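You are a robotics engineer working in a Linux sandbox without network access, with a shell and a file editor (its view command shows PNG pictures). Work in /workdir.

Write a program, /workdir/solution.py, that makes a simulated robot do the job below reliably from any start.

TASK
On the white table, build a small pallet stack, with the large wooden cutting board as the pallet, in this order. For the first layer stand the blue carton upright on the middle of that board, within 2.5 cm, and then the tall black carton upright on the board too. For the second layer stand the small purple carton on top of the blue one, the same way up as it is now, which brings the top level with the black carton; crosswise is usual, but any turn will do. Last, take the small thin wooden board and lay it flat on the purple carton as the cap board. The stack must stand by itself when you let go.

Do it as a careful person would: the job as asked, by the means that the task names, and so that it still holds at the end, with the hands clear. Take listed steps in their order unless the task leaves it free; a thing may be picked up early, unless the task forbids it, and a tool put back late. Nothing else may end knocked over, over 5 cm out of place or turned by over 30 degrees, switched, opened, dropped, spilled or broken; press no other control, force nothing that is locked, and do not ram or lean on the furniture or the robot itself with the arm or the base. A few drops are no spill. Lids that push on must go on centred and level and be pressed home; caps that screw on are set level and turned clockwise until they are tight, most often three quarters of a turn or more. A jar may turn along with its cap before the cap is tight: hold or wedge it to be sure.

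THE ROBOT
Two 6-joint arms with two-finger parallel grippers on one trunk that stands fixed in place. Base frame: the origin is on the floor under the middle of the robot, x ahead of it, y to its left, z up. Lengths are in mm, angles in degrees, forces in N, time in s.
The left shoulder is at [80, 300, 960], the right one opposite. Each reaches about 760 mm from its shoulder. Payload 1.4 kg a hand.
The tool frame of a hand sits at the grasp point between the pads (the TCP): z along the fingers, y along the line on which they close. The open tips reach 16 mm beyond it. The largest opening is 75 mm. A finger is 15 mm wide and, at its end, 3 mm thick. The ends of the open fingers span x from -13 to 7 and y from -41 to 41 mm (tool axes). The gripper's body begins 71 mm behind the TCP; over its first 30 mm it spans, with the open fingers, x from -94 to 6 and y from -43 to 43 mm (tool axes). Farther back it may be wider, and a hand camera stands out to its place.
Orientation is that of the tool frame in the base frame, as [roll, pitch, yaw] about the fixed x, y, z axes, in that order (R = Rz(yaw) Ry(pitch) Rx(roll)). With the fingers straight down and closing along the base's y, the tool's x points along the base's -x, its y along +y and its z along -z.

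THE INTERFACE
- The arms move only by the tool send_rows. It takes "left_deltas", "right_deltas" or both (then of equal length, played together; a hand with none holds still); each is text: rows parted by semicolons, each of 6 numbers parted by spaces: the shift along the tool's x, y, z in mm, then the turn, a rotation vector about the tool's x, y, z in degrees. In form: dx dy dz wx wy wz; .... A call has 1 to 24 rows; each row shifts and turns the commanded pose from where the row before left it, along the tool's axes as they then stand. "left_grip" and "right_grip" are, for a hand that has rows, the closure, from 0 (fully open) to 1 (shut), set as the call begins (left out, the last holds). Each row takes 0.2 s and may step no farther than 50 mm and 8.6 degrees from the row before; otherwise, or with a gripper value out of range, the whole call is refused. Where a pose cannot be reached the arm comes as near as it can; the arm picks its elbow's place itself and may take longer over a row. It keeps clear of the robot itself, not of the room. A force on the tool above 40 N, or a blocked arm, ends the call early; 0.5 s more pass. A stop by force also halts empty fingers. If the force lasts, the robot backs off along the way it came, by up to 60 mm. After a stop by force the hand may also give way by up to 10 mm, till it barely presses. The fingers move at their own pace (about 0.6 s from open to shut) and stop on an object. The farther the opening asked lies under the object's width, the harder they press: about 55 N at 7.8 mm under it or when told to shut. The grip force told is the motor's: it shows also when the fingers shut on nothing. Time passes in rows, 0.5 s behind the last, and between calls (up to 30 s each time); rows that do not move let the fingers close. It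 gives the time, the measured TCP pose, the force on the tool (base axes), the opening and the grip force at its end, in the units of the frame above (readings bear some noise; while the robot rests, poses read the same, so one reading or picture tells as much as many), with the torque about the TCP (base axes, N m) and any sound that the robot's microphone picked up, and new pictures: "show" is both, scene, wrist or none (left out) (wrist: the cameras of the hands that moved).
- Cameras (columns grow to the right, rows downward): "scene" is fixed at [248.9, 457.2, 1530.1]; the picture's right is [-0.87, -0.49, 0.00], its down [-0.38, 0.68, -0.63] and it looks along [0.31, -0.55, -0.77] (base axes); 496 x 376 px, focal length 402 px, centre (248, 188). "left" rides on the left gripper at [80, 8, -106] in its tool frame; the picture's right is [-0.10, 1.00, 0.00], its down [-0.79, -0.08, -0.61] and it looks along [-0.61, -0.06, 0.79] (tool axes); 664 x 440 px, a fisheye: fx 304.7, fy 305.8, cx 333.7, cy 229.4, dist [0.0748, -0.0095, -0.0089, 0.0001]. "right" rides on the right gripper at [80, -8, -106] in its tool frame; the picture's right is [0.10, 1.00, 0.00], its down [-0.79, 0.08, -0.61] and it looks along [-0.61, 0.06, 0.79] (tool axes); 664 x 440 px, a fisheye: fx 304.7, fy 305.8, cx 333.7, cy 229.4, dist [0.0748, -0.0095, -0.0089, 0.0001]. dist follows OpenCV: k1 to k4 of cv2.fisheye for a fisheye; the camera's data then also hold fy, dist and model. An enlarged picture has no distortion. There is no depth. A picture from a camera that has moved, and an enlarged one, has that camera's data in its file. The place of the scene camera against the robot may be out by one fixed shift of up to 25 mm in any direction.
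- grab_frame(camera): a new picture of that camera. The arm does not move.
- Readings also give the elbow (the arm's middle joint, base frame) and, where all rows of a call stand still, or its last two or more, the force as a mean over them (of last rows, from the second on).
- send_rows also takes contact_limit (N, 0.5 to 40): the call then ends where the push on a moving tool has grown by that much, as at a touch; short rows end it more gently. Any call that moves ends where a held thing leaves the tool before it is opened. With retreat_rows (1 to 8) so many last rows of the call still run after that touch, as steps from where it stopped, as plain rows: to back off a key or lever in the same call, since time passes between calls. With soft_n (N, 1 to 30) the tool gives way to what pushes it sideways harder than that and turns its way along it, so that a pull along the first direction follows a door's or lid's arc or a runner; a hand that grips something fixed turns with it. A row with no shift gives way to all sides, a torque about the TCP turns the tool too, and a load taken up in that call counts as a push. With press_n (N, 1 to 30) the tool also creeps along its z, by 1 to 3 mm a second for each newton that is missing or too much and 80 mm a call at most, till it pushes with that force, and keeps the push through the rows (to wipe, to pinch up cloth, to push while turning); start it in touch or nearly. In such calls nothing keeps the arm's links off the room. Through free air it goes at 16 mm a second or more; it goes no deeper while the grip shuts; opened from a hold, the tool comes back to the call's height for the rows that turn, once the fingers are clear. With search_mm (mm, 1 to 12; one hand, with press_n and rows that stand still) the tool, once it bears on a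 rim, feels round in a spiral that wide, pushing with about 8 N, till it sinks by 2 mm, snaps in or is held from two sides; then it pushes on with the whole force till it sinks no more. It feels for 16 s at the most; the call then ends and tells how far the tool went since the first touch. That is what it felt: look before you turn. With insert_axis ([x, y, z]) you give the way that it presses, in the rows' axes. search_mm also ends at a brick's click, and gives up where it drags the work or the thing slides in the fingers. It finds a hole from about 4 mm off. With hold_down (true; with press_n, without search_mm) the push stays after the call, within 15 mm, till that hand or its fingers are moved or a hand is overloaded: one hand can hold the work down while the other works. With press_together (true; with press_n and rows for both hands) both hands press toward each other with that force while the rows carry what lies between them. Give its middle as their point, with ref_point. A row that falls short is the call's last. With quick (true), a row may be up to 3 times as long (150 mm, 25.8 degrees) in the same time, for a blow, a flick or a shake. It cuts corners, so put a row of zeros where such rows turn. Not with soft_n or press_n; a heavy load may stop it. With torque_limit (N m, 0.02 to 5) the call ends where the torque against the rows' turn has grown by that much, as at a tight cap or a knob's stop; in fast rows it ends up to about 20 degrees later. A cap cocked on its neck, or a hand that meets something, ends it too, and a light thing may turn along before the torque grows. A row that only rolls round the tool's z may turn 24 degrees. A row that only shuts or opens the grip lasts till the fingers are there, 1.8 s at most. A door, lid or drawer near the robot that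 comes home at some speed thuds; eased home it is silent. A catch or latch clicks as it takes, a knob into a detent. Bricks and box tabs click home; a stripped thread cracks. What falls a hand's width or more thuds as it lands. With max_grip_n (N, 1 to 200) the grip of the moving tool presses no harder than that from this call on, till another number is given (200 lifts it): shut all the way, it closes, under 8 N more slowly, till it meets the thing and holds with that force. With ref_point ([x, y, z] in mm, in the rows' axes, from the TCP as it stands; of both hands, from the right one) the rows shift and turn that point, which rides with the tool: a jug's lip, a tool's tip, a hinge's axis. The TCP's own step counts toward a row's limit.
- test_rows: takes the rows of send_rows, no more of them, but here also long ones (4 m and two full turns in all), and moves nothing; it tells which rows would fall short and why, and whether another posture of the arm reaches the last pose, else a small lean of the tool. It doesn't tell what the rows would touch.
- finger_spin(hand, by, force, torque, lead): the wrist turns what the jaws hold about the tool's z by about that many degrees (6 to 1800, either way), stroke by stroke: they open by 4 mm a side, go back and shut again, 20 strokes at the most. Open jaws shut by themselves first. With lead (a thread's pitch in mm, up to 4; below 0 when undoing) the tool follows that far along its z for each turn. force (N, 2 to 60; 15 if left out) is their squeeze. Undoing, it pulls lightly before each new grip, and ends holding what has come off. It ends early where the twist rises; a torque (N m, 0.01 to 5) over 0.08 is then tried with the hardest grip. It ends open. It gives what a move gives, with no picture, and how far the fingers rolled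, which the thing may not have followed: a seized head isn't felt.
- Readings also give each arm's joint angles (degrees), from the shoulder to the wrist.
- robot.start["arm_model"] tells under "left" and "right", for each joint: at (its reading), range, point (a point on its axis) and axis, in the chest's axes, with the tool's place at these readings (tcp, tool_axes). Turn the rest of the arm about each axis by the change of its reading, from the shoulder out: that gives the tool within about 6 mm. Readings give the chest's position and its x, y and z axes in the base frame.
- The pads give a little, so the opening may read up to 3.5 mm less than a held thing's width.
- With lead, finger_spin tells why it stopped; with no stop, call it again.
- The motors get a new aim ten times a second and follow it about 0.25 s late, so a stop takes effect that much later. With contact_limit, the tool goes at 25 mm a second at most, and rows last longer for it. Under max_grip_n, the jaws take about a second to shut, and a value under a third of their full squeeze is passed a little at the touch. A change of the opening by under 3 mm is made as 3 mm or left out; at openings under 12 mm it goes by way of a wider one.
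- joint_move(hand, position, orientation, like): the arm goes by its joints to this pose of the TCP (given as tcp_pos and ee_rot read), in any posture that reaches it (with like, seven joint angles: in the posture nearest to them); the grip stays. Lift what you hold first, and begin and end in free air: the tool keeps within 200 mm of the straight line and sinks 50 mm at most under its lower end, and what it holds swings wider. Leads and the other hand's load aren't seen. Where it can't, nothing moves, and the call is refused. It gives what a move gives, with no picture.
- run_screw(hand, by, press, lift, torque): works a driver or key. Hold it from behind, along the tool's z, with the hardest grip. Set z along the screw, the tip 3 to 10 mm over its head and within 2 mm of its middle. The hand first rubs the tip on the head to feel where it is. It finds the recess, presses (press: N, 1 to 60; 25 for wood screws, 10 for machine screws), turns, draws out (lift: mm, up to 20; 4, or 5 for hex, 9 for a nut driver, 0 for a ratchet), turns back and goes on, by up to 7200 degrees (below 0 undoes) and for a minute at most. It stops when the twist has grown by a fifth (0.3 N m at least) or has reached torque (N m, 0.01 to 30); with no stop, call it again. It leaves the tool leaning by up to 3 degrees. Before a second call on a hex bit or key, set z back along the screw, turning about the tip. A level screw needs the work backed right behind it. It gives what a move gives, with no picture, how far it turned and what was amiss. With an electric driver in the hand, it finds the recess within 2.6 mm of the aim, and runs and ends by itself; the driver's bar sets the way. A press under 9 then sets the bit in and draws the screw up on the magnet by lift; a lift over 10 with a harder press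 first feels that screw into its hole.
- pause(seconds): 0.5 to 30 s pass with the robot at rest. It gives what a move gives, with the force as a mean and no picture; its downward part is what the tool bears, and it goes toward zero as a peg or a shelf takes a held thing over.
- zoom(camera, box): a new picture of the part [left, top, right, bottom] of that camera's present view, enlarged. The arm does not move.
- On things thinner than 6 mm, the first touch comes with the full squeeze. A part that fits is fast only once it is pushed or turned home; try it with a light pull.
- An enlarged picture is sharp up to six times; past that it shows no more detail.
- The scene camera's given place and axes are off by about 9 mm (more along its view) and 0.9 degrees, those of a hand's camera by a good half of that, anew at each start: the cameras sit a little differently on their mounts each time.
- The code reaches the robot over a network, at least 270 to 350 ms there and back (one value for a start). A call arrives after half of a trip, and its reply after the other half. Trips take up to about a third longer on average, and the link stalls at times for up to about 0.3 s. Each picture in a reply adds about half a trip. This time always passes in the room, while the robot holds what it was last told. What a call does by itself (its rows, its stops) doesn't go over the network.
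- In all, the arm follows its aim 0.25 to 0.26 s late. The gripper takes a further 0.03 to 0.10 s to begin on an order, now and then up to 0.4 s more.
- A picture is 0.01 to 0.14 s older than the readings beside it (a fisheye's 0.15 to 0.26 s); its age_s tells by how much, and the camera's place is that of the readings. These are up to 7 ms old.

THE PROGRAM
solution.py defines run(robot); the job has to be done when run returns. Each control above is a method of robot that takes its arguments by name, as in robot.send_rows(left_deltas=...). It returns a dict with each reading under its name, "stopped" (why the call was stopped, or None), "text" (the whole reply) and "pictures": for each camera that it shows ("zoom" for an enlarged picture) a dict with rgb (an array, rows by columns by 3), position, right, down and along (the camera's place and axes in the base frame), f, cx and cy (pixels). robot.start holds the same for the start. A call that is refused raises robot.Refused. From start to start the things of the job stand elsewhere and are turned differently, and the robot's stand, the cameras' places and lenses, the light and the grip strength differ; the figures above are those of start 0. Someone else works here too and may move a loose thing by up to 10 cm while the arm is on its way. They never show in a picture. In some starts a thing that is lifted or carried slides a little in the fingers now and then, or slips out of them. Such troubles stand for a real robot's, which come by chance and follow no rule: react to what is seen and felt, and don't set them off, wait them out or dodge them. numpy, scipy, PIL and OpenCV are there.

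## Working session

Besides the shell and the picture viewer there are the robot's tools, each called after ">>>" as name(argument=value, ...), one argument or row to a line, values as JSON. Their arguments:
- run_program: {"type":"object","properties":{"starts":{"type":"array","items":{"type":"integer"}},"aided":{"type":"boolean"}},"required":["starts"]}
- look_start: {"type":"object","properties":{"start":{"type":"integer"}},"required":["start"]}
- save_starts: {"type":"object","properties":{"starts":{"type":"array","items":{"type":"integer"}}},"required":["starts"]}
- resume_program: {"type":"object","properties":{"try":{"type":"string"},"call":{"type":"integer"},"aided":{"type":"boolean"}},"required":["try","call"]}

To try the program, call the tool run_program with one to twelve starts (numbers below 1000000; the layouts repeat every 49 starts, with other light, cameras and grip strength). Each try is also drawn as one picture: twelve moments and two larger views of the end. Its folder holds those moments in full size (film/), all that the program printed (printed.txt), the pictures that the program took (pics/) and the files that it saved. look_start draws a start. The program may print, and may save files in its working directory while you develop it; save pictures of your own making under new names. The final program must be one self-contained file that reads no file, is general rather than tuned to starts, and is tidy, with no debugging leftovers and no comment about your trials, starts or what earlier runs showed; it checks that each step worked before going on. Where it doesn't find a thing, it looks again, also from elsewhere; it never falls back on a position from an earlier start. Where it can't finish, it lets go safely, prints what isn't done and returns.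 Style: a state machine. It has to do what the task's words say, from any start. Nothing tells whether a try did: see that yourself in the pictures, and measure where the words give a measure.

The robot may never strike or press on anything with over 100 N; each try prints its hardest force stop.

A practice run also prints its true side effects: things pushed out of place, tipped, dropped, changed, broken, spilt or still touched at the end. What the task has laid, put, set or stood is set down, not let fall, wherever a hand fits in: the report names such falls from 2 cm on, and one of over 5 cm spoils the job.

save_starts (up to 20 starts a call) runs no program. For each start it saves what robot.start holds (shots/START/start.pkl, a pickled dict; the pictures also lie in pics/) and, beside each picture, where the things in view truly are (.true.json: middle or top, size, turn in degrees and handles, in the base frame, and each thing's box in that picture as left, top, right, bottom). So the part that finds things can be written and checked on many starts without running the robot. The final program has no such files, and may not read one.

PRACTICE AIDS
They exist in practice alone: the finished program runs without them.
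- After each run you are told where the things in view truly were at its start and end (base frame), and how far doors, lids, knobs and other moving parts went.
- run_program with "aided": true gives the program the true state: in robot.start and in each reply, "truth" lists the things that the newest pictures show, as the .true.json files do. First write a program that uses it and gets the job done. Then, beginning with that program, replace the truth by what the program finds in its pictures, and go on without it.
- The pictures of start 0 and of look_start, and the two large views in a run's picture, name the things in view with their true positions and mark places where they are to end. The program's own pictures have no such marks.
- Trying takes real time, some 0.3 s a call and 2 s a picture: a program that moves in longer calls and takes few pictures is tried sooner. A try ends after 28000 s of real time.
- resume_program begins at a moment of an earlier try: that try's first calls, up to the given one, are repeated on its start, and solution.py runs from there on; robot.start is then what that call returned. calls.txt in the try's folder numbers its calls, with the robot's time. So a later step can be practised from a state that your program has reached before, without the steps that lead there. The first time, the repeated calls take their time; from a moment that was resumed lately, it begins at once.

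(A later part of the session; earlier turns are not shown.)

```bash
cd /workdir && cp solution.py solution_033.bak && sed -n 1,200p solution.py
```

```text
"""Builds a small pallet stack on the large cutting board: the blue and the black carton, then the purple one on the
blue, and the thin board on top as the cap.

The things are found by fitting their outlines to the pictures of the three cameras, which also shows how far each
hand truly is from where it is read. A planner chooses arm, grasp, place and way, and a state machine (Job, at the
end) carries the moves out and looks after each one whether it has worked.
"""
import cv2
import numpy as np
from scipy.linalg import block_diag
from scipy.sparse.csgraph import dijkstra
from scipy.spatial import ConvexHull
from scipy.spatial.transform import Rotation


# ---------------------------------------------------------------- poses (4 x 4, mm and degrees)

UP = np.array([0.0, 0.0, 1.0])


def turn(axis, degrees):
    """Rotation about axis 0, 1 or 2; for an array of angles, one matrix each."""
    a = np.radians(degrees)
    i, j = (axis + 1) % 3, (axis + 2) % 3
    R = np.zeros(np.shape(a) + (3, 3))
    R[..., axis, axis] = 1
    R[..., i, i] = R[..., j, j] = np.cos(a)
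    R[..., j, i] = np.sin(a)
    R[..., i, j] = -np.sin(a)
    return R


def pose(R=np.eye(3), p=(0, 0, 0)):
    T = np.zeros(np.broadcast_shapes(np.shape(R)[:-2], np.shape(p)[:-1]) + (4, 4))
    T[..., :3, :3], T[..., :3, 3], T[..., 3, 3] = R, p, 1
    return T


def inverse(T):
    R = np.swapaxes(T[..., :3, :3], -1, -2)
    return pose(R, -(R @ T[..., :3, 3:])[..., 0])


def carry(T, points):
    return points @ np.swapaxes(T[..., :3, :3], -1, -2) + T[..., None, :3, 3]


def shifted(T, d):
    return pose(T[..., :3, :3], T[..., :3, 3] + d)


def nudged(T, twist):
    """T shifted by twist[:3] and turned about its own origin by twist[3:], in the outer axes."""
    return pose(Rotation.from_rotvec(twist[3:], degrees=True).as_matrix() @ T[:3, :3], T[:3, 3] + twist[:3])


def twist_between(A, B):
    """The twist that nudges A into B."""
    return np.r_[B[:3, 3] - A[:3, 3], Rotation.from_matrix(B[:3, :3] @ A[:3, :3].T).as_rotvec(degrees=True)]


def apart(A, B):
    """Distance and angle between two poses."""
    t = twist_between(A, B)
    return np.linalg.norm(t[:3]), np.linalg.norm(t[3:])


def yaw_of(T):
    return np.degrees(np.arctan2(T[1, 0] - T[0, 1], T[0, 0] + T[1, 1]))


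def lean_of(T):
    return np.degrees(np.arccos(np.clip(T[2, 2], -1, 1)))


def levelled(T, pivot):
    """T tipped about a point till its most nearly upright axis is upright."""
    axis = np.abs(T[2, :3]).argmax()
    tip = np.cross(T[:3, axis] * np.sign(T[2, axis]), UP)
    R = Rotation.from_rotvec(unit(tip) * np.arcsin(min(np.linalg.norm(tip), 1))).as_matrix()
    return pose(R, pivot - R @ pivot) @ T


def unit(v):
    return v / np.maximum(np.linalg.norm(v, axis=-1, keepdims=True), 1e-9)


def grid(*axes):
    return np.stack(np.meshgrid(*axes, indexing="ij"), -1).reshape(-1, len(axes)).astype(float)


# ---------------------------------------------------------------- the shapes of things

class Solid:
    """A convex solid: its corners, its face planes, and its edges with the two faces at each."""

    def __init__(self, corners):
        hull = ConvexHull(corners)
        self.corners = hull.points[hull.vertices]
        self.planes, face = np.unique(hull.equations.round(5) + 0.0, axis=0, return_inverse=True)
        edges = [(np.delete(tri, k), (face[i], face[j])) for i, tri in enumerate(hull.simplices)
                 for k, j in enumerate(hull.neighbors[i]) if face[i] < face[j]]
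        self.edge_ends = hull.points[np.array([e[0] for e in edges])]
        self.edge_faces = np.array([e[1] for e in edges])
        self.half = np.abs(self.corners).max(0)
        self.roof, self.round = None, False

    def distance(self, x, y, z):
        """The signed distance of points from the box or cylinder round the solid, less the parts above its roof."""
        if self.round:
            x, y = np.hypot(x, y), 0 * y
        a, b, c = (np.abs(v) - float(h) for v, h in zip((x, y, z), self.half))
        outside = np.sqrt(np.maximum(a, 0) ** 2 + np.maximum(b, 0) ** 2 + np.maximum(c, 0) ** 2)
        d = outside + np.minimum(np.maximum(np.maximum(a, b), c), 0)
        return d if self.roof is None else np.maximum(d, (z - self.half[2] + self.roof * np.abs(y)) / np.hypot(1, self.roof))

    def skin(self):
        """Points on the faces of that box, closer together on its edges."""
        steps = [np.linspace(-h, h, 2 * int(h / 26 + 1) + 1) for h in self.half]
        fine = [np.linspace(-h, h, int(h / 5) + 2) for h in self.half]
        faces, edges = grid(*steps), grid(*fine)
        return np.r_[faces[(np.abs(faces) == self.half).sum(1) == 1], edges[(np.abs(edges) == self.half).sum(1) >= 2]]

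    def outline(self, eye, step):
        """Points on the outline as seen from eye, about step radians apart, with their edges' directions."""
        facing = self.planes[:, :3] @ eye + self.planes[:, 3] > 0
        ends = self.edge_ends[facing[self.edge_faces[:, 0]] != facing[self.edge_faces[:, 1]]]
        points, directions = [np.zeros((0, 3))], [np.zeros((0, 3))]
        for a, b in ends:
            u, v = unit(a - eye), unit(b - eye)
            n = int(np.arccos(np.clip(u @ v, -1, 1)) / step + 0.4)
            t = (np.arange(n) + 0.5) / max(n, 1)
            wa, wb = (1 - t) / np.linalg.norm(a - eye), t / np.linalg.norm(b - eye)
            points.append((wa[:, None] * a + wb[:, None] * b) / (wa + wb)[:, None])
            d = unit(b - a)
            directions.append(np.tile(d * np.sign(np.cross(u, d) @ (self.corners.mean(0) - eye)), (n, 1)))
        return np.concatenate(points), np.concatenate(directions)

    def entry(self, eye, rays):
        """Where eye + t * ray enters the solid (inf where it misses)."""
        speed = rays @ self.planes[:, :3].T
        speed[np.abs(speed) < 1e-9] = 1e-9
        t = -(self.planes[:, :3] @ eye + self.planes[:, 3]) / speed
        near = np.where(speed < 0, t, 0).max(1)
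        return np.where(near < np.where(speed > 0, t, np.inf).min(1), near, np.inf)


def mirrored(points):
    """The points with their mirror images in x and in y."""
    return np.concatenate([np.array(points, float) * [i, j, 1] for i in (1, -1) for j in (1, -1)])


def block(x, y, z):
    return Solid(mirrored([(x / 2, y / 2, z / 2), (x / 2, y / 2, -z / 2)]))


def board(x, y, z, corner, bevel):
    return Solid(mirrored([(x / 2 - corner + (corner - inset) * np.cos(a), y / 2 - corner + (corner - inset) * np.sin(a), h)
                           for inset, h in ((bevel, z / 2), (0, z / 2 - bevel), (0, bevel - z / 2), (bevel, -z / 2))
                           for a in np.radians([0, 30, 60, 90])]))


def gabled(x, y, z, roof, bevel):
    solid = Solid(mirrored([(x / 2 - along, w, h) for along, inset in ((0, bevel), (bevel, 0)) for w, h in
                            ((y / 2 - inset, -z / 2 + inset + 0.8), (y / 2 - inset, z / 2 - roof - inset / 2),
                             (0, z / 2 - inset))]))
    solid.half, solid.roof = np.array([x, y, z]) / 2, 2 * roof / y
    return solid


def cylinder(diameter, bottom, top):
    solid = Solid([turn(2, angle) @ (diameter / 2, 0, h) for angle in range(0, 360, 15) for h in (bottom, top)])
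    solid.round = True
    return solid


def label(diameter, bottom, top):
    """A label round a tin, less its upper rim, whose far half the tin hides."""
    solid = cylinder(diameter, bottom, top)
    seen = solid.edge_ends[..., 2].min(1) < top
    solid.edge_ends, solid.edge_faces = solid.edge_ends[seen], solid.edge_faces[seen]
    return solid


SHAPES = {
    "table": block(500, 700, 1),
    "pallet": board(280, 200, 14, 12, 1.5),
    "blue": block(90, 50, 130),
    "black": gabled(70, 60, 205, 18.5, 2.0),
    "purple": block(100, 40, 70),
    "cap": block(190, 132, 10),
    "tin": cylinder(84, -60, 60),
}


# ---------------------------------------------------------------- the arms

SIDES = {"left": 1.0, "right": -1.0}
UPPER_ARM, FOREARM, WRIST_LINK, ELBOW_BEND = 264.0, 252.25, 74.0, 13.76
WRIST = np.array([-44.0, 0.0, -166.3])          # where the last two axes cross, in the tool frame
```

```bash
cd /workdir && a=$(grep -n '^# -----' solution.py | cut -d: -f1 | tr '\n' ' '); grep -n '^# -----' solution.py; sed -n '/^LOOKS = /,/^def find_edges/p' solution.py | head -170; sed -n '/^def calibrate_mount/,/keeping clear/p' solution.py | tail -n +16
```

```text
16:# ---------------------------------------------------------------- poses (4 x 4, mm and degrees)
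92:# ---------------------------------------------------------------- the shapes of things
196:# ---------------------------------------------------------------- the arms
319:# ---------------------------------------------------------------- cameras and colours
482:# ---------------------------------------------------------------- fitting shapes to pictures
565:# ---------------------------------------------------------------- coarse search
655:# ---------------------------------------------------------------- moving an arm
870:# ---------------------------------------------------------------- keeping clear
943:# ---------------------------------------------------------------- routes
1080:# ---------------------------------------------------------------- grasps
1168:# ---------------------------------------------------------------- places
1417:# ---------------------------------------------------------------- where the things are
1741:# ---------------------------------------------------------------- the job
LOOKS = {**SHAPES, "tin": label(83, -57, 36), **{side: OpenJaws(side) for side in SIDES}}


# ---------------------------------------------------------------- cameras and colours

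COLOUR = {"table": "white", "pallet": "wood", "cap": "wood", "tin": "red", "blue": "blue", "purple": "purple", "black": "black",
          "left": "black", "right": "black"}
CARTONS = ("blue", "black", "purple")
TABLE_TOP = 760.0


class Frame:
    """A pose under estimation: in the base frame or on a parent, with its prior and that prior's spread."""

    def __init__(self, T, parent=None):
        self.T, self.parent = T, parent
        self.expect(np.zeros(6))

    def expect(self, spread, T=None):
        self.T = self.T if T is None else T
        spread = np.array(spread, float)
        self.prior, self.covariance = self.T, spread if spread.ndim == 2 else np.diag(np.maximum(spread, 1e-3) ** 2)
        return self

    def world(self):
        return self.T if self.parent is None else self.parent.world() @ self.T

    def lineage(self):
        return [self] + (self.parent.lineage() if self.parent else [])

    def motion(self, X):
        """How world points X riding on this frame move with its twist: (n, 3, 6)."""
        A = np.eye(3) if self.parent is None else self.parent.world()[:3, :3]
        spin = np.radians(np.cross(A.T[None], (X - self.world()[:3, 3])[:, None])).transpose(0, 2, 1)
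        return np.concatenate([np.broadcast_to(A, spin.shape), spin], 2)


def camera_pose(picture):
    R = np.stack([picture["right"], picture["down"], picture["along"]], 1)
    return pose(Rotation.from_matrix(R).as_matrix(), picture["position"])


def above(x, level, softness):
    return 0.5 + 0.5 * np.tanh((x - level) / (2 * softness))


def pick(image, uv):
    """The image's values at the pixel places uv (..., 2), interpolated."""
    flat = np.asarray(uv, np.float32).reshape(-1, 2)
    padded = np.resize(flat, (-(-max(len(flat), 1) // 1024), 1024, 2))
    values = cv2.remap(image, padded, None, cv2.INTER_LINEAR, borderMode=cv2.BORDER_REPLICATE)
    return values.reshape((-1,) + image.shape[2:])[:len(flat)].reshape(uv.shape[:-1] + image.shape[2:])


class View:
    """One picture, with the frame of its camera."""

    def __init__(self, picture, camera):
        self.camera = camera
        self.rgb = cv2.GaussianBlur(np.asarray(picture["rgb"], np.float32), (0, 0), 0.7)
        self.focal = np.array([picture["f"], picture.get("fy", picture["f"])], float)
        self.centre = np.array([picture["cx"], picture["cy"]], float)
        self.size = np.array(self.rgb.shape[1::-1])
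        self.angles = self.radii = None
        if picture.get("model") == "fisheye":
            self.angles = np.linspace(0, 1.45, 300)
            self.radii = self.angles * np.polyval(np.r_[picture["dist"][::-1], 1], self.angles ** 2)
        self.robot_depth = np.full(self.rgb.shape[:2], 1e5, np.float32)
        self.colours = {}

    def eye(self):
        return self.camera.world()[:3, 3]

    def pixels(self, C):
        """Pixel places of points in the camera's axes; far outside the picture for those it can't see."""
        if self.angles is None:
            scale = 1 / np.maximum(C[..., 2], 1e-3)
        else:
            r = np.maximum(np.hypot(C[..., 0], C[..., 1]), 1e-6)
            scale = np.interp(np.arctan2(r, C[..., 2]), self.angles, self.radii, right=50.0) / r
        return np.clip(C[..., :2] * scale[..., None] * self.focal + self.centre, -2e4, 2e4)

    def project(self, X):
        T = self.camera.world()
        return self.pixels((X - T[:3, 3]) @ T[:3, :3])

    def rays(self, uv):
        """Unit rays (base frame) through pixel places."""
        m = (uv - self.centre) / self.focal
        r = np.maximum(np.linalg.norm(m, axis=-1, keepdims=True), 1e-9)
        angle = np.arctan(r) if self.angles is None else np.interp(r, self.radii, self.angles)
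        return np.concatenate([m / r * np.sin(angle), np.cos(angle)], -1) @ self.camera.world()[:3, :3].T

    def inside(self, uv, margin=3):
        ok = ((uv > margin) & (uv < self.size - 1 - margin)).all(-1)
        if self.angles is not None:
            ok &= np.linalg.norm((uv - self.centre) / self.focal, axis=-1) < 1.1
        return ok

    def sparse_pixels(self, step):
        return grid(np.arange(step / 2, self.size[1], step), np.arange(step / 2, self.size[0], step))[:, ::-1]

    def tint(self):
        """The camera's colour cast, from where the white table is expected."""
        uv = self.sparse_pixels(4)
        rays, eye = self.rays(uv), self.eye()
        hit = eye + rays * ((TABLE_TOP - eye[2]) / np.minimum(rays[:, 2:], -1e-6))
        zone = (np.abs(hit[:, 0] - 600) < 250) & (np.abs(hit[:, 1] + 50) < 380)
        c = pick(self.rgb, uv[zone])
        c = c[c[:, 2] > 0.7 * np.percentile(c[:, 2], 80)] + 1
        unclipped = c[c.max(1) < 250]
        c = unclipped if len(unclipped) > 40 else c
        cool = c[:, 2] / c[:, 0]
        return np.median((c / c[:, 2:])[cool >= np.percentile(cool, 30)], 0)

    def balance(self, tint):
        """Maps of how well each pixel fits each colour."""
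        white = tint * max(np.percentile((self.rgb / tint).min(2), 92), 110)
        L = np.log((self.rgb / white.astype(np.float32)) + 0.03)
        red, blue, light = L[..., 0] - L[..., 1], L[..., 2] - L[..., 1], L[..., 1]
        grey = 1 - above(np.hypot(red, blue), 0.2, 0.03)
        self.colours = {
            "blue": above(blue - red, 0.33, 0.05) * above(-red, 0.04, 0.03),
            "purple": above(red + blue, 0.28, 0.05) * above(np.minimum(red, blue), 0.05, 0.025),
            "red": above(red, 0.58, 0.07),
            "wood": above(red - blue, 0.28, 0.035) * above(light, -1.35, 0.1) * above(-red, -0.42, 0.04) * above(-blue, 0.1, 0.03),
            "black": above(-light, 0.95, 0.12) * np.maximum(grey, above(-light, 2.2, 0.1)),
            "dark": above(-light, 0.55, 0.1) * above(blue - red, -0.3, 0.04),
            "white": np.clip(1 + light / 0.6, 0, 1) * grey,
            "light": light}
        return self

    def mask_robot(self, solids, balls):
        """Note how far off the robot is in each pixel: solids are (Solid, pose) pairs, balls (centres, radii)."""
        uv = self.sparse_pixels(4)
        rays, eye = self.rays(uv), self.eye()
        depth = np.full(len(uv), 1e5)
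        for solid, T in solids:
            depth = np.minimum(depth, solid.entry(carry(inverse(T), eye[None])[0], rays @ T[:3, :3]))
        for centre, radius in zip(*balls):
            along = rays @ (centre - eye)
            hit = (along > 0) & (np.sum((centre - eye) ** 2) - along ** 2 < radius ** 2)
            depth[hit] = np.minimum(depth[hit], along[hit] - radius)
        coarse = depth.reshape(-1, len(np.arange(2, self.size[0], 4))).astype(np.float32)
        self.robot_depth = cv2.resize(cv2.erode(coarse, np.ones((3, 3))), tuple(self.size), interpolation=cv2.INTER_NEAREST)
        return self

    def clear(self, name, X, uv, things):
        """Which of these points of a thing are in plain sight, and not in front of something of the same colour."""
        eye = self.eye()
        distance = np.linalg.norm(X - eye, axis=-1)
        ok = self.inside(uv) & (pick(self.robot_depth, uv.round()) > (1e4 if name == "black" else distance))
        for n, frame in things.items():
            if n not in (name, "table") and ok.any():
                T = frame.world()
                entry = SHAPES[n].entry(carry(inverse(T), eye[None])[0], (X[ok] - eye) @ T[:3, :3])
                ok[ok] = entry > (1e3 if COLOUR[n] == COLOUR[name] else 0.99)
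        return ok

    def outline(self, name, T, spacing):
        """Points on the outline of a thing at pose T, about spacing pixels apart, and the way outward at each."""
        P, D = LOOKS[name].outline(carry(inverse(T), self.eye()[None])[0], spacing / self.focal[0])
        X = carry(T, P)
        return X, unit(np.cross(D @ T[:3, :3].T, X - self.eye()))


# ---------------------------------------------------------------- fitting shapes to pictures

def find_edges(view, name, things, reach):

# ---------------------------------------------------------------- moving an arm

STILL = "0 0 0 0 0 0"


class Stopped(Exception):
    """The robot ended a move early."""


class Arm:
    """One arm: what it was told, what it reads, and how its true pose differs from the reading."""

    # The errors: joint offsets, a twist of the arm's base, one of its tool, and one there that changes with posture.
    SPREAD = np.repeat([0.6, 2.4, 8.0, 0.7, 0.85, 0.25, 1.9, 0.25], 3)
    DRAG = np.array([0.22, 0.82, 0.34, 0.3, 0.33, 0.28])     # how far friction holds each joint behind its command
    GIVE = np.array([0.0, 0.42, 0.44, 2.9, 2.9, 2.5])        # and how far each gives, in degrees for a N m

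    def __init__(self, side, reply):
        self.side = side
        self.read(reply)
        self.restart()
        self.weight, self.borne, self.load_middle = 0.0, 0.0, np.zeros((1, 3))
        self.adrift = False             # whether a stop has left the robot's aim unknown
        self.errors, self.covariance, self.seen_at = np.zeros(24), np.diag(self.SPREAD ** 2), self.q
        self.mount = inverse(self.reading) @ camera_pose(reply["pictures"][side])
        self.tint = None

    def read(self, reply):
        R = Rotation.from_euler("xyz", reply[self.side + "_ee_rot"], degrees=True).as_matrix()
        self.reading = pose(R, reply[self.side + "_tcp_pos"])
        self.q = joints_for(self.side, self.reading)
        if np.isnan(self.q).any():
            self.q = np.delete(np.array(reply[self.side + "_joint angles"], float), 2)
        self.opening = float(reply[self.side + "_opening"])

    def restart(self):
        """Count rows from the present pose."""
        self.command, self.due, self.way, self.surplus = self.reading, None, np.zeros(6), np.zeros(6)

    def bear(self, weight, middle=None):
        """In the course of the next move, come to make up for this weight (N) at this point of the tool frame."""
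        self.weight, self.due, self.surplus = weight, None, np.zeros(6)
        if middle is not None:
            self.load_middle = middle[None]

    def drag(self, q):
        """The shoulder's friction grows with the reach."""
        return self.DRAG * [1, np.linalg.norm((skeleton(self.side, q)[1][3] - shoulder_axis(self.side))[:2]) / 500, 1, 1, 1, 1]

    def sag(self, q, weight):
        heights = carry(skeleton(self.side, q + np.eye(7, 6))[0], self.load_middle)[:, 0, 2]
        return self.GIVE * weight * np.degrees(heights[:6] - heights[6]) / 1000

    def corrections(self, errors):
        pivot = pose(p=shoulder_axis(self.side))
        return nudged(pivot, errors[6:12]) @ inverse(pivot), nudged(np.eye(4), errors[12:18] + errors[18:])

    def place(self, q, errors=None):
        """The true tool pose and points of the arm at the joint readings q."""
        errors = self.errors if errors is None else errors
        base, tool = self.corrections(errors)
        T, points = skeleton(self.side, q + errors[:6])
        return base @ T @ tool, carry(base, points)

    def hand(self):
        return self.place(self.q)[0]

    def joints(self, T):
        """The joint readings that truly put the tool at T."""
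        base, tool = self.corrections(self.errors)
        return joints_for(self.side, inverse(base) @ T @ inverse(tool)) - self.errors[:6]

    def sensitivity(self, q):
        T = self.place(q)[0]
        return np.stack([twist_between(T, self.place(q, self.errors + 0.01 * e)[0]) for e in np.eye(24)], 1) / 0.01

    def fade(self, q):
        """Forget the posture's share of the error, the more the farther the arm has gone since it was last seen."""
        keep = np.r_[np.ones(18), np.full(6, np.exp(-0.005 - np.linalg.norm(q - self.seen_at) / 40))]
        self.errors = self.errors * keep
        self.covariance = self.covariance * np.outer(keep, keep) + np.diag((1 - keep ** 2) * self.SPREAD ** 2)
        self.seen_at = q

    def expected_frame(self):
        """The hand's frame, as far as it is known before a picture is fitted."""
        self.fade(self.q)
        H = self.sensitivity(self.q)
        return Frame(self.hand()).expect(H @ self.covariance @ H.T)

    def learn(self, q, frame, information):
        """Take in what a fit found for the hand's frame at the joint readings q."""
        self.fade(q)
        stiffness = np.linalg.inv(frame.covariance)
        seen = information - stiffness
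        start, gain = self.errors, np.linalg.inv(self.covariance)
        for _ in range(2):
            H = self.sensitivity(q)
            miss = twist_between(self.place(q)[0], frame.T) + H @ (self.errors - start)
            self.covariance = np.linalg.inv(gain + H.T @ seen @ H)
            self.errors = start + self.covariance @ H.T @ (seen @ miss + stiffness @ twist_between(frame.prior, frame.T))

    def rows(self, path):
        """The rows along a joint path. Each joint is led by its drag, its sag, and by what it has lately trailed beyond
        these; that surplus counts the less the farther the joint goes, and little once it turns back."""
        surplus = self.surplus if self.due is None else np.clip(self.surplus + 0.85 * (self.due - self.q), -2, 2)
        last, former_way, lines, self.due = self.q, self.way, [], path[-1]
        weights, self.borne = np.linspace(self.borne, self.weight, len(path) + 1)[1:], self.weight
        for q, weight in zip(path, weights):
            moving = np.abs(q - last) > 0.22
            self.way, last = np.where(moving, np.sign(q - last), self.way), np.where(moving, q, last)
            self.surplus = surplus * np.where(self.way == former_way, 0.55 + 0.45 * np.exp(-np.abs(q - self.q)), 0.25)
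            told = np.clip(q + self.drag(q) * self.way + self.sag(q, weight) + self.surplus, JOINT_LOW + 0.5, JOINT_HIGH - 0.5)
            start, T = self.command, skeleton(self.side, told)[0]
            count = int(np.max(np.divide(apart(start, T), (48, 8.2)))) + 1
            for share in np.arange(1, count + 1) / count:
                before, self.command = self.command, nudged(start, share * twist_between(start, T))
                lines.append(" ".join("%.3f" % v for v in twist_between(np.eye(4), inverse(before) @ self.command)))
        return lines


def paced(side, path, speed):
    """A dense joint path as calls of rows that begin and end gently; speed is the most mm in a row."""
    T = skeleton(side, path)[0]
    turns = Rotation.from_matrix(np.swapaxes(T[:-1, :3, :3], 1, 2) @ T[1:, :3, :3]).magnitude()
    steps = np.max([np.linalg.norm(np.diff(T[:, :3, 3], axis=0), axis=1), 5.5 * np.degrees(turns),
                    4.5 * np.abs(np.diff(path, axis=0)).max(1)], 0)
    along = np.r_[0, np.cumsum(steps + 1e-6)]
    count = int(along[-1] / speed * np.pi / 2) + 2
    calls = -(-count // 20)
    ease = 0.5 - 0.5 * np.cos(np.linspace(0, np.pi, -(-count // calls) + 1)[1:])
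    return [np.stack([np.interp((k + ease) * along[-1] / calls, along, joint) for joint in path.T], 1) for k in range(calls)]


class Body:
    """The robot, with both its arms."""

    def __init__(self, robot):
        self.robot = robot
        self.arms = {side: Arm(side, robot.start) for side in SIDES}
        self.latest = None              # the arm that moved last, and where its hand came from

    def send(self, **arguments):
        reply = self.robot.send_rows(**arguments)
        for arm in self.arms.values():
            arm.read(reply)
            if reply["stopped"] and arm.side + "_deltas" in arguments:
                arm.restart()
                arm.adrift = True
        if reply["stopped"]:
            raise Stopped(reply["stopped"])
        return reply

    def anchor(self, arm):
        """Set the robot's aim to where the arm is, so that rows count from a known pose again."""
        T, arm.adrift = skeleton(arm.side, arm.q + arm.sag(arm.q, arm.weight))[0], False
        arm.bear(arm.weight)
        try:
            reply = self.robot.joint_move(hand=arm.side, position=T[:3, 3].tolist(), like=np.insert(arm.q, 2, 0).tolist(),
                                          orientation=Rotation.from_matrix(T[:3, :3]).as_euler("xyz", degrees=True).tolist())
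        except self.robot.Refused:
            return
        arm.read(reply)
        arm.restart()
        if not reply["stopped"]:
            arm.command, arm.borne = T, arm.weight

    def follow(self, arm, path, speed):
        """Move along a dense joint path. The joints are soft, so one that falls behind has met something."""
        if joint_room(path[1:]).min() < -2:
            raise Stopped("out of reach")
        self.latest = arm, arm.hand()
        if arm.adrift:
            self.anchor(arm)
        for call in paced(arm.side, path, speed):
            rows = arm.rows(call)
            for first in range(0, len(rows), 24):
                self.send(**{arm.side + "_deltas": ";".join(rows[first:first + 24])})
            distance, angle = apart(arm.hand(), arm.place(call[-1])[0])
            if distance > 25 or angle > 5:
                arm.adrift = True
                raise Stopped("the %s hand is held back" % arm.side)

    def line(self, arm, T, speed):
        """Move the tool straight to T."""
        start = arm.hand()
        way = twist_between(start, T)
        path = arm.joints(np.array([nudged(start, t * way) for t in np.linspace(0, 1, 15)]))
        self.follow(arm, np.r_[[arm.q], path[1:]], speed)

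    def settle(self, arm, T, tolerance=2.0, tries=4):
        """Correct what the soft joints have left over. Gives how far the tool still is from T."""
        for _ in range(tries):
            distance, angle = apart(arm.hand(), T)
            if distance < tolerance and angle < 0.5 * tolerance:
                break
            self.line(arm, T, 10)
        return apart(arm.hand(), T)[0]

    def back_off(self):
        """Take the hand that moved last a little way back."""
        if self.latest:
            arm, before = self.latest
            way = twist_between(arm.hand(), before)
            try:
                self.line(arm, nudged(arm.hand(), way * 25 / max(np.linalg.norm(way[:3]), 25)), 10)
            finally:
                self.latest = None

    def grip(self, arm, opening, force=200):
        """Move the fingers. Gives the force with which they press."""
        side = arm.side
        reply = self.send(**{side + "_deltas": ";".join([STILL] * 4), side + "_grip": 1 - opening / FULL_OPENING}, max_grip_n=force)
        return reply[side + "_grasp_force"]


# ---------------------------------------------------------------- keeping clear
```

```bash
cd /workdir && ls -d runs/*_start38 runs/*_start4[0-8] 2>&1 | head; cmp solution.py solution_033.bak && echo same
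```

```text
ls: cannot access 'runs/*_start38': No such file or directory
ls: cannot access 'runs/*_start4[0-8]': No such file or directory
same
```

>>> run_program(
  starts=[38,40,41,42,43,44,45,46,47,48],
)

```text
start 38: the program ran to its end; ended at 780 s after 417 calls; force stops 0; side effects: none; picture: runs/034_start38/film.png
truly, at the start (base frame, mm): descaler box middle [752.0, 213.0, 825.0], turned 0.0 degrees; fruit board top [508.0, -57.0, 774.0], turned -152.0 degrees; clip box middle [607.0, 212.0, 862.0], turned -54.0 degrees; cream charger box middle [493.0, -284.0, 795.0], turned -18.0 degrees; sandwich board middle [620.0, -320.0, 885.0], turned 0.0 degrees; caddy tin middle [620.0, -320.0, 820.0], turned 0.0 degrees; wooden board middle [508.0, -57.0, 767.0], turned -152.0 degrees; menu wedge middle [700.0, 460.0, 665.0], turned -90.0 degrees
truly, at the end (base frame, mm): descaler box middle [510.0, -59.0, 839.0], turned -33.0 degrees; fruit board top [508.0, -57.0, 774.0], turned -152.0 degrees; clip box middle [570.0, 38.0, 876.0], turned -62.0 degrees; cream charger box middle [510.0, -61.0, 938.0], turned 57.0 degrees; sandwich board middle [510.0, -56.0, 978.0], turned -32.0 degrees; caddy tin middle [620.0, -320.0, 820.0], turned 0.0 degrees
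truly, parts that move: bean-to-cup steam wand turns from 0 (shut) to 50 (open) degrees: -0 at the start, -0 to -0 on the way, -0 at the end
The stack is built.

start 40: the program ran to its end; ended at 727 s after 379 calls; force stops 0; side effects: none; picture: runs/034_start40/film.png
truly, at the start (base frame, mm): descaler box middle [609.0, 210.0, 825.0], turned 0.0 degrees; fruit board top [579.0, -32.0, 774.0], turned 32.0 degrees; clip box middle [370.0, 241.0, 862.0], turned 82.0 degrees; cream charger box middle [459.0, -291.0, 795.0], turned -152.0 degrees; sandwich board middle [570.0, -320.0, 885.0], turned 0.0 degrees; caddy tin middle [570.0, -320.0, 820.0], turned 0.0 degrees; menu wedge middle [650.0, 460.0, 665.0], turned -90.0 degrees; wooden board middle [579.0, -32.0, 767.0], turned 32.0 degrees; spare hopper middle [680.0, 620.0, 690.0], turned 0.0 degrees
truly, at the end (base frame, mm): descaler box middle [575.0, -30.0, 839.0], turned -28.0 degrees; fruit board top [579.0, -32.0, 774.0], turned 32.0 degrees; clip box middle [468.0, -37.0, 876.0], turned 121.0 degrees; cream charger box middle [576.0, -31.0, 938.0], turned -103.0 degrees; sandwich board middle [574.0, -29.0, 978.0], turned 107.0 degrees; caddy tin middle [570.0, -320.0, 820.0], turned 0.0 degrees; bean-to-cup steam wand middle [258.0, -840.0, 1106.0], turned to -0.0 degrees (shut 0.0, open 50.0)
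truly, parts that move: bean-to-cup steam wand turns from 0 (shut) to 50 (open) degrees: -0 at the start, -0 to -0 on the way, -0 at the end
The stack is built.

start 41: the program ran to its end; ended at 289 s after 137 calls; force stops 0; side effects: none; picture: runs/034_start41/film.png
truly, at the start (base frame, mm): descaler box middle [641.0, 188.0, 825.0], turned 0.0 degrees; fruit board top [648.0, -97.0, 774.0], turned -3.0 degrees; clip box middle [630.0, 87.0, 862.0], turned -91.0 degrees; cream charger box middle [555.0, -345.0, 795.0], turned 99.0 degrees; sandwich board middle [670.0, -320.0, 885.0], turned 0.0 degrees; caddy tin middle [670.0, -320.0, 820.0], turned 0.0 degrees; wooden board middle [648.0, -97.0, 767.0], turned -3.0 degrees
truly, at the end (base frame, mm): descaler box middle [648.0, -94.0, 839.0], turned -33.0 degrees; fruit board top [648.0, -97.0, 774.0], turned -3.0 degrees; clip box middle [630.0, 87.0, 862.0], turned -91.0 degrees; cream charger box middle [555.0, -345.0, 795.0], turned 99.0 degrees; sandwich board middle [670.0, -320.0, 885.0], turned 0.0 degrees; bean-to-cup steam wand middle [358.0, -840.0, 1106.0], turned to -0.0 degrees (shut 0.0, open 50.0)
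truly, parts that move: bean-to-cup steam wand turns from 0 (shut) to 50 (open) degrees: -0 at the start, -0 to -0 on the way, -0 at the end
Not done: no safe way was found to move the black carton. The black carton is not in place on the large board. The purple carton is not in place on the blue carton. The cap board is not in place on the purple carton.

start 42: the program ran to its end; ended at 698 s after 370 calls; force stops 0; side effects: none; picture: runs/034_start42/film.png
truly, at the start (base frame, mm): descaler box middle [597.0, 261.0, 825.0], turned 0.0 degrees; fruit board top [481.0, -83.0, 774.0], turned -104.0 degrees; clip box middle [428.0, 141.0, 862.0], turned 75.0 degrees; cream charger box middle [407.0, -322.0, 795.0], turned -34.0 degrees; sandwich board middle [620.0, -320.0, 885.0], turned 0.0 degrees; caddy tin middle [620.0, -320.0, 820.0], turned 0.0 degrees; wooden board middle [481.0, -83.0, 767.0], turned -104.0 degrees; menu wedge middle [700.0, 460.0, 665.0], turned -90.0 degrees
truly, at the end (base frame, mm): descaler box middle [480.0, -85.0, 839.0], turned -14.0 degrees; fruit board top [481.0, -83.0, 774.0], turned -104.0 degrees; clip box middle [453.0, 27.0, 876.0], turned -13.0 degrees; cream charger box middle [479.0, -82.0, 938.0], turned -13.0 degrees; sandwich board middle [483.0, -85.0, 978.0], turned 17.0 degrees; caddy tin middle [620.0, -320.0, 820.0], turned 0.0 degrees
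truly, parts that move: bean-to-cup steam wand turns from 0 (shut) to 50 (open) degrees: -0 at the start, -0 to -0 on the way, -0 at the end
The stack is built.

start 43: the program ran to its end; ended at 1398 s after 727 calls; force stops 0; side effects: none; picture: runs/034_start43/film.png
truly, at the start (base frame, mm): descaler box middle [513.0, 82.0, 825.0], turned 0.0 degrees; fruit board top [576.0, -126.0, 774.0], turned -90.0 degrees; clip box middle [471.0, 163.0, 862.0], turned -100.0 degrees; cream charger box middle [465.0, -345.0, 795.0], turned -133.0 degrees; sandwich board middle [570.0, -370.0, 885.0], turned 0.0 degrees; caddy tin middle [570.0, -370.0, 820.0], turned 0.0 degrees; wooden board middle [576.0, -126.0, 767.0], turned -90.0 degrees; menu wedge middle [650.0, 410.0, 665.0], turned -90.0 degrees; spare hopper middle [680.0, 570.0, 690.0], turned 0.0 degrees
truly, at the end (base frame, mm): descaler box middle [576.0, -126.0, 839.0], turned 0.0 degrees; fruit board top [576.0, -126.0, 774.0], turned -90.0 degrees; clip box middle [629.0, -30.0, 876.0], turned 180.0 degrees; cream charger box middle [575.0, -127.0, 938.0], turned -104.0 degrees; sandwich board middle [576.0, -129.0, 978.0], turned -14.0 degrees; caddy tin middle [570.0, -370.0, 820.0], turned 0.0 degrees; bean-to-cup steam wand middle [258.0, -890.0, 1106.0], turned to -0.0 degrees (shut 0.0, open 50.0)
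truly, parts that move: bean-to-cup steam wand turns from 0 (shut) to 50 (open) degrees: -0 at the start, -0 to -0 on the way, -0 at the end
The stack is built.

start 44: the program ran to its end; ended at 991 s after 493 calls; force stops 0; side effects: none; picture: runs/034_start44/film.png
truly, at the start (base frame, mm): descaler box middle [610.0, 261.0, 825.0], turned 0.0 degrees; fruit board top [530.0, 52.0, 774.0], turned -176.0 degrees; clip box middle [424.0, 265.0, 862.0], turned -99.0 degrees; cream charger box middle [499.0, -128.0, 795.0], turned -27.0 degrees; sandwich board middle [620.0, -270.0, 885.0], turned 0.0 degrees; caddy tin middle [620.0, -270.0, 820.0], turned 0.0 degrees; wooden board middle [530.0, 52.0, 767.0], turned -176.0 degrees; menu wedge middle [700.0, 510.0, 665.0], turned -90.0 degrees
truly, at the end (base frame, mm): descaler box middle [531.0, 54.0, 839.0], turned 4.0 degrees; fruit board top [530.0, 52.0, 774.0], turned -176.0 degrees; clip box middle [429.0, 99.0, 876.0], turned -85.0 degrees; cream charger box middle [531.0, 54.0, 938.0], turned -71.0 degrees; sandwich board middle [529.0, 58.0, 978.0], turned 89.0 degrees; bean-to-cup steam wand middle [308.0, -790.0, 1106.0], turned to -0.0 degrees (shut 0.0, open 50.0); caddy tin middle [620.0, -270.0, 820.0], turned 0.0 degrees
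truly, parts that move: bean-to-cup steam wand turns from 0 (shut) to 50 (open) degrees: -0 at the start, -0 to -0 on the way, -0 at the end
Interrupted: stopped in row 7 (right hand): the held thing left the tool; the commanded pose is now the measured one
The stack is built.

start 45: the program ran to its end; ended at 822 s after 444 calls; force stops 0; side effects: none; picture: runs/034_start45/film.png
truly, at the start (base frame, mm): descaler box middle [649.0, 190.0, 825.0], turned 0.0 degrees; fruit board top [627.0, -38.0, 774.0], turned 132.0 degrees; clip box middle [457.0, 225.0, 862.0], turned -27.0 degrees; cream charger box middle [468.0, -282.0, 795.0], turned -104.0 degrees; sandwich board middle [620.0, -320.0, 885.0], turned 0.0 degrees; caddy tin middle [620.0, -320.0, 820.0], turned 0.0 degrees; wooden board middle [627.0, -38.0, 767.0], turned 132.0 degrees
truly, at the end (base frame, mm): descaler box middle [628.0, -38.0, 839.0], turned -47.0 degrees; fruit board top [627.0, -38.0, 774.0], turned 132.0 degrees; clip box middle [605.0, 71.0, 876.0], turned 42.0 degrees; cream charger box middle [629.0, -38.0, 938.0], turned -136.0 degrees; sandwich board middle [630.0, -36.0, 978.0], turned 23.0 degrees; caddy tin middle [620.0, -320.0, 820.0], turned 0.0 degrees
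truly, parts that move: bean-to-cup steam wand turns from 0 (shut) to 50 (open) degrees: -0 at the start, -0 to -0 on the way, -0 at the end
The stack is built.

start 46: the program ran to its end; ended at 921 s after 507 calls; force stops 0; side effects: none; picture: runs/034_start46/film.png
truly, at the start (base frame, mm): descaler box middle [755.0, 98.0, 825.0], turned 0.0 degrees; fruit board top [693.0, -105.0, 774.0], turned -166.0 degrees; clip box middle [475.0, 180.0, 862.0], turned -135.0 degrees; cream charger box middle [539.0, -356.0, 795.0], turned -75.0 degrees; sandwich board middle [670.0, -370.0, 885.0], turned 0.0 degrees; caddy tin middle [670.0, -370.0, 820.0], turned 0.0 degrees; wooden board middle [693.0, -105.0, 767.0], turned -166.0 degrees
truly, at the end (base frame, mm): descaler box middle [697.0, -108.0, 839.0], turned -31.0 degrees; fruit board top [693.0, -105.0, 774.0], turned -166.0 degrees; clip box middle [588.0, -69.0, 876.0], turned -165.0 degrees; cream charger box middle [697.0, -107.0, 938.0], turned 44.0 degrees; sandwich board middle [697.0, -108.0, 978.0], turned 64.0 degrees; bean-to-cup steam wand middle [358.0, -890.0, 1106.0], turned to -0.0 degrees (shut 0.0, open 50.0); caddy tin middle [670.0, -370.0, 820.0], turned 0.0 degrees
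truly, parts that move: bean-to-cup steam wand turns from 0 (shut) to 50 (open) degrees: -0 at the start, -0 to -0 on the way, -0 at the end
Interrupted: stopped in row 7 (right hand): the held thing left the tool; the commanded pose is now the measured one
The stack is built.

start 47: the program ran to its end; ended at 774 s after 421 calls; force stops 0; side effects: none; picture: runs/034_start47/film.png
truly, at the start (base frame, mm): descaler box middle [748.0, 197.0, 825.0], turned 0.0 degrees; fruit board top [550.0, -54.0, 774.0], turned 130.0 degrees; clip box middle [543.0, 179.0, 862.0], turned 14.0 degrees; cream charger box middle [413.0, -339.0, 795.0], turned 31.0 degrees; sandwich board middle [620.0, -320.0, 885.0], turned 0.0 degrees; caddy tin middle [620.0, -320.0, 820.0], turned 0.0 degrees; wooden board middle [550.0, -54.0, 767.0], turned 130.0 degrees; menu wedge middle [700.0, 460.0, 665.0], turned -90.0 degrees
truly, at the end (base frame, mm): descaler box middle [549.0, -53.0, 839.0], turned -96.0 degrees; clip box middle [528.0, 54.0, 876.0], turned 40.0 degrees; cream charger box middle [547.0, -53.0, 938.0], turned 54.0 degrees; sandwich board middle [547.0, -53.0, 978.0], turned 32.0 degrees; caddy tin middle [620.0, -320.0, 820.0], turned 0.0 degrees
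truly, parts that move: bean-to-cup steam wand turns from 0 (shut) to 50 (open) degrees: -0 at the start, -0 to -0 on the way, -0 at the end
The stack is built.

start 48: the program ran to its end; ended at 785 s after 415 calls; force stops 0; side effects: none; picture: runs/034_start48/film.png
truly, at the start (base frame, mm): descaler box middle [562.0, 95.0, 825.0], turned 0.0 degrees; fruit board top [523.0, -90.0, 774.0], turned -174.0 degrees; clip box middle [515.0, 195.0, 862.0], turned -62.0 degrees; cream charger box middle [407.0, -277.0, 795.0], turned -94.0 degrees; sandwich board middle [620.0, -320.0, 885.0], turned 0.0 degrees; caddy tin middle [620.0, -320.0, 820.0], turned 0.0 degrees; wooden board middle [523.0, -90.0, 767.0], turned -174.0 degrees; menu wedge middle [700.0, 460.0, 665.0], turned -90.0 degrees
truly, at the end (base frame, mm): descaler box middle [524.0, -89.0, 839.0], turned -38.0 degrees; fruit board top [523.0, -90.0, 774.0], turned -174.0 degrees; clip box middle [433.0, -154.0, 876.0], turned -84.0 degrees; cream charger box middle [521.0, -86.0, 939.0], turned 158.0 degrees; sandwich board middle [522.0, -87.0, 979.0], turned -52.0 degrees; caddy tin middle [620.0, -320.0, 820.0], turned 0.0 degrees
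truly, parts that move: bean-to-cup steam wand turns from 0 (shut) to 50 (open) degrees: -0 at the start, -0 to -0 on the way, -0 at the end
The stack is built.
```

View /workdir/runs/034_start41/film.png

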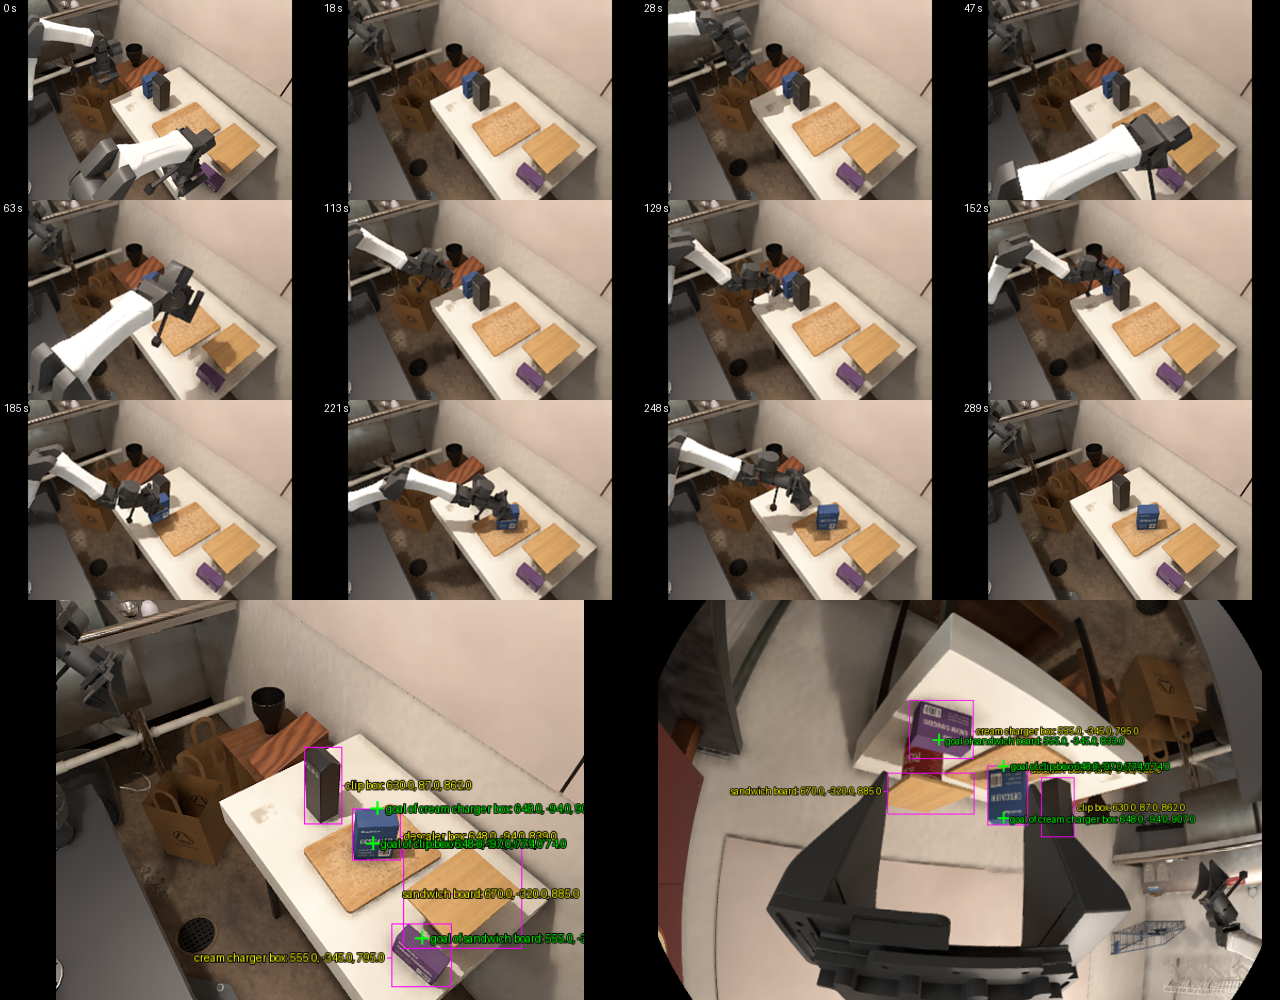

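>>> save_starts(
  starts=[40,41,42,43,44,45,46,47,48],
)

```text
shots/40: start.pkl, pics/000_scene.true.json, pics/000_right.true.json, pics/000_left.true.json
shots/41: start.pkl, pics/000_scene.true.json, pics/000_right.true.json, pics/000_left.true.json
shots/42: start.pkl, pics/000_scene.true.json, pics/000_right.true.json, pics/000_left.true.json
shots/43: start.pkl, pics/000_scene.true.json, pics/000_right.true.json, pics/000_left.true.json
shots/44: start.pkl, pics/000_scene.true.json, pics/000_right.true.json, pics/000_left.true.json
shots/45: start.pkl, pics/000_scene.true.json, pics/000_right.true.json, pics/000_left.true.json
shots/46: start.pkl, pics/000_scene.true.json, pics/000_right.true.json, pics/000_left.true.json
shots/47: start.pkl, pics/000_scene.true.json, pics/000_right.true.json, pics/000_left.true.json
shots/48: start.pkl, pics/000_scene.true.json, pics/000_right.true.json, pics/000_left.true.json
```

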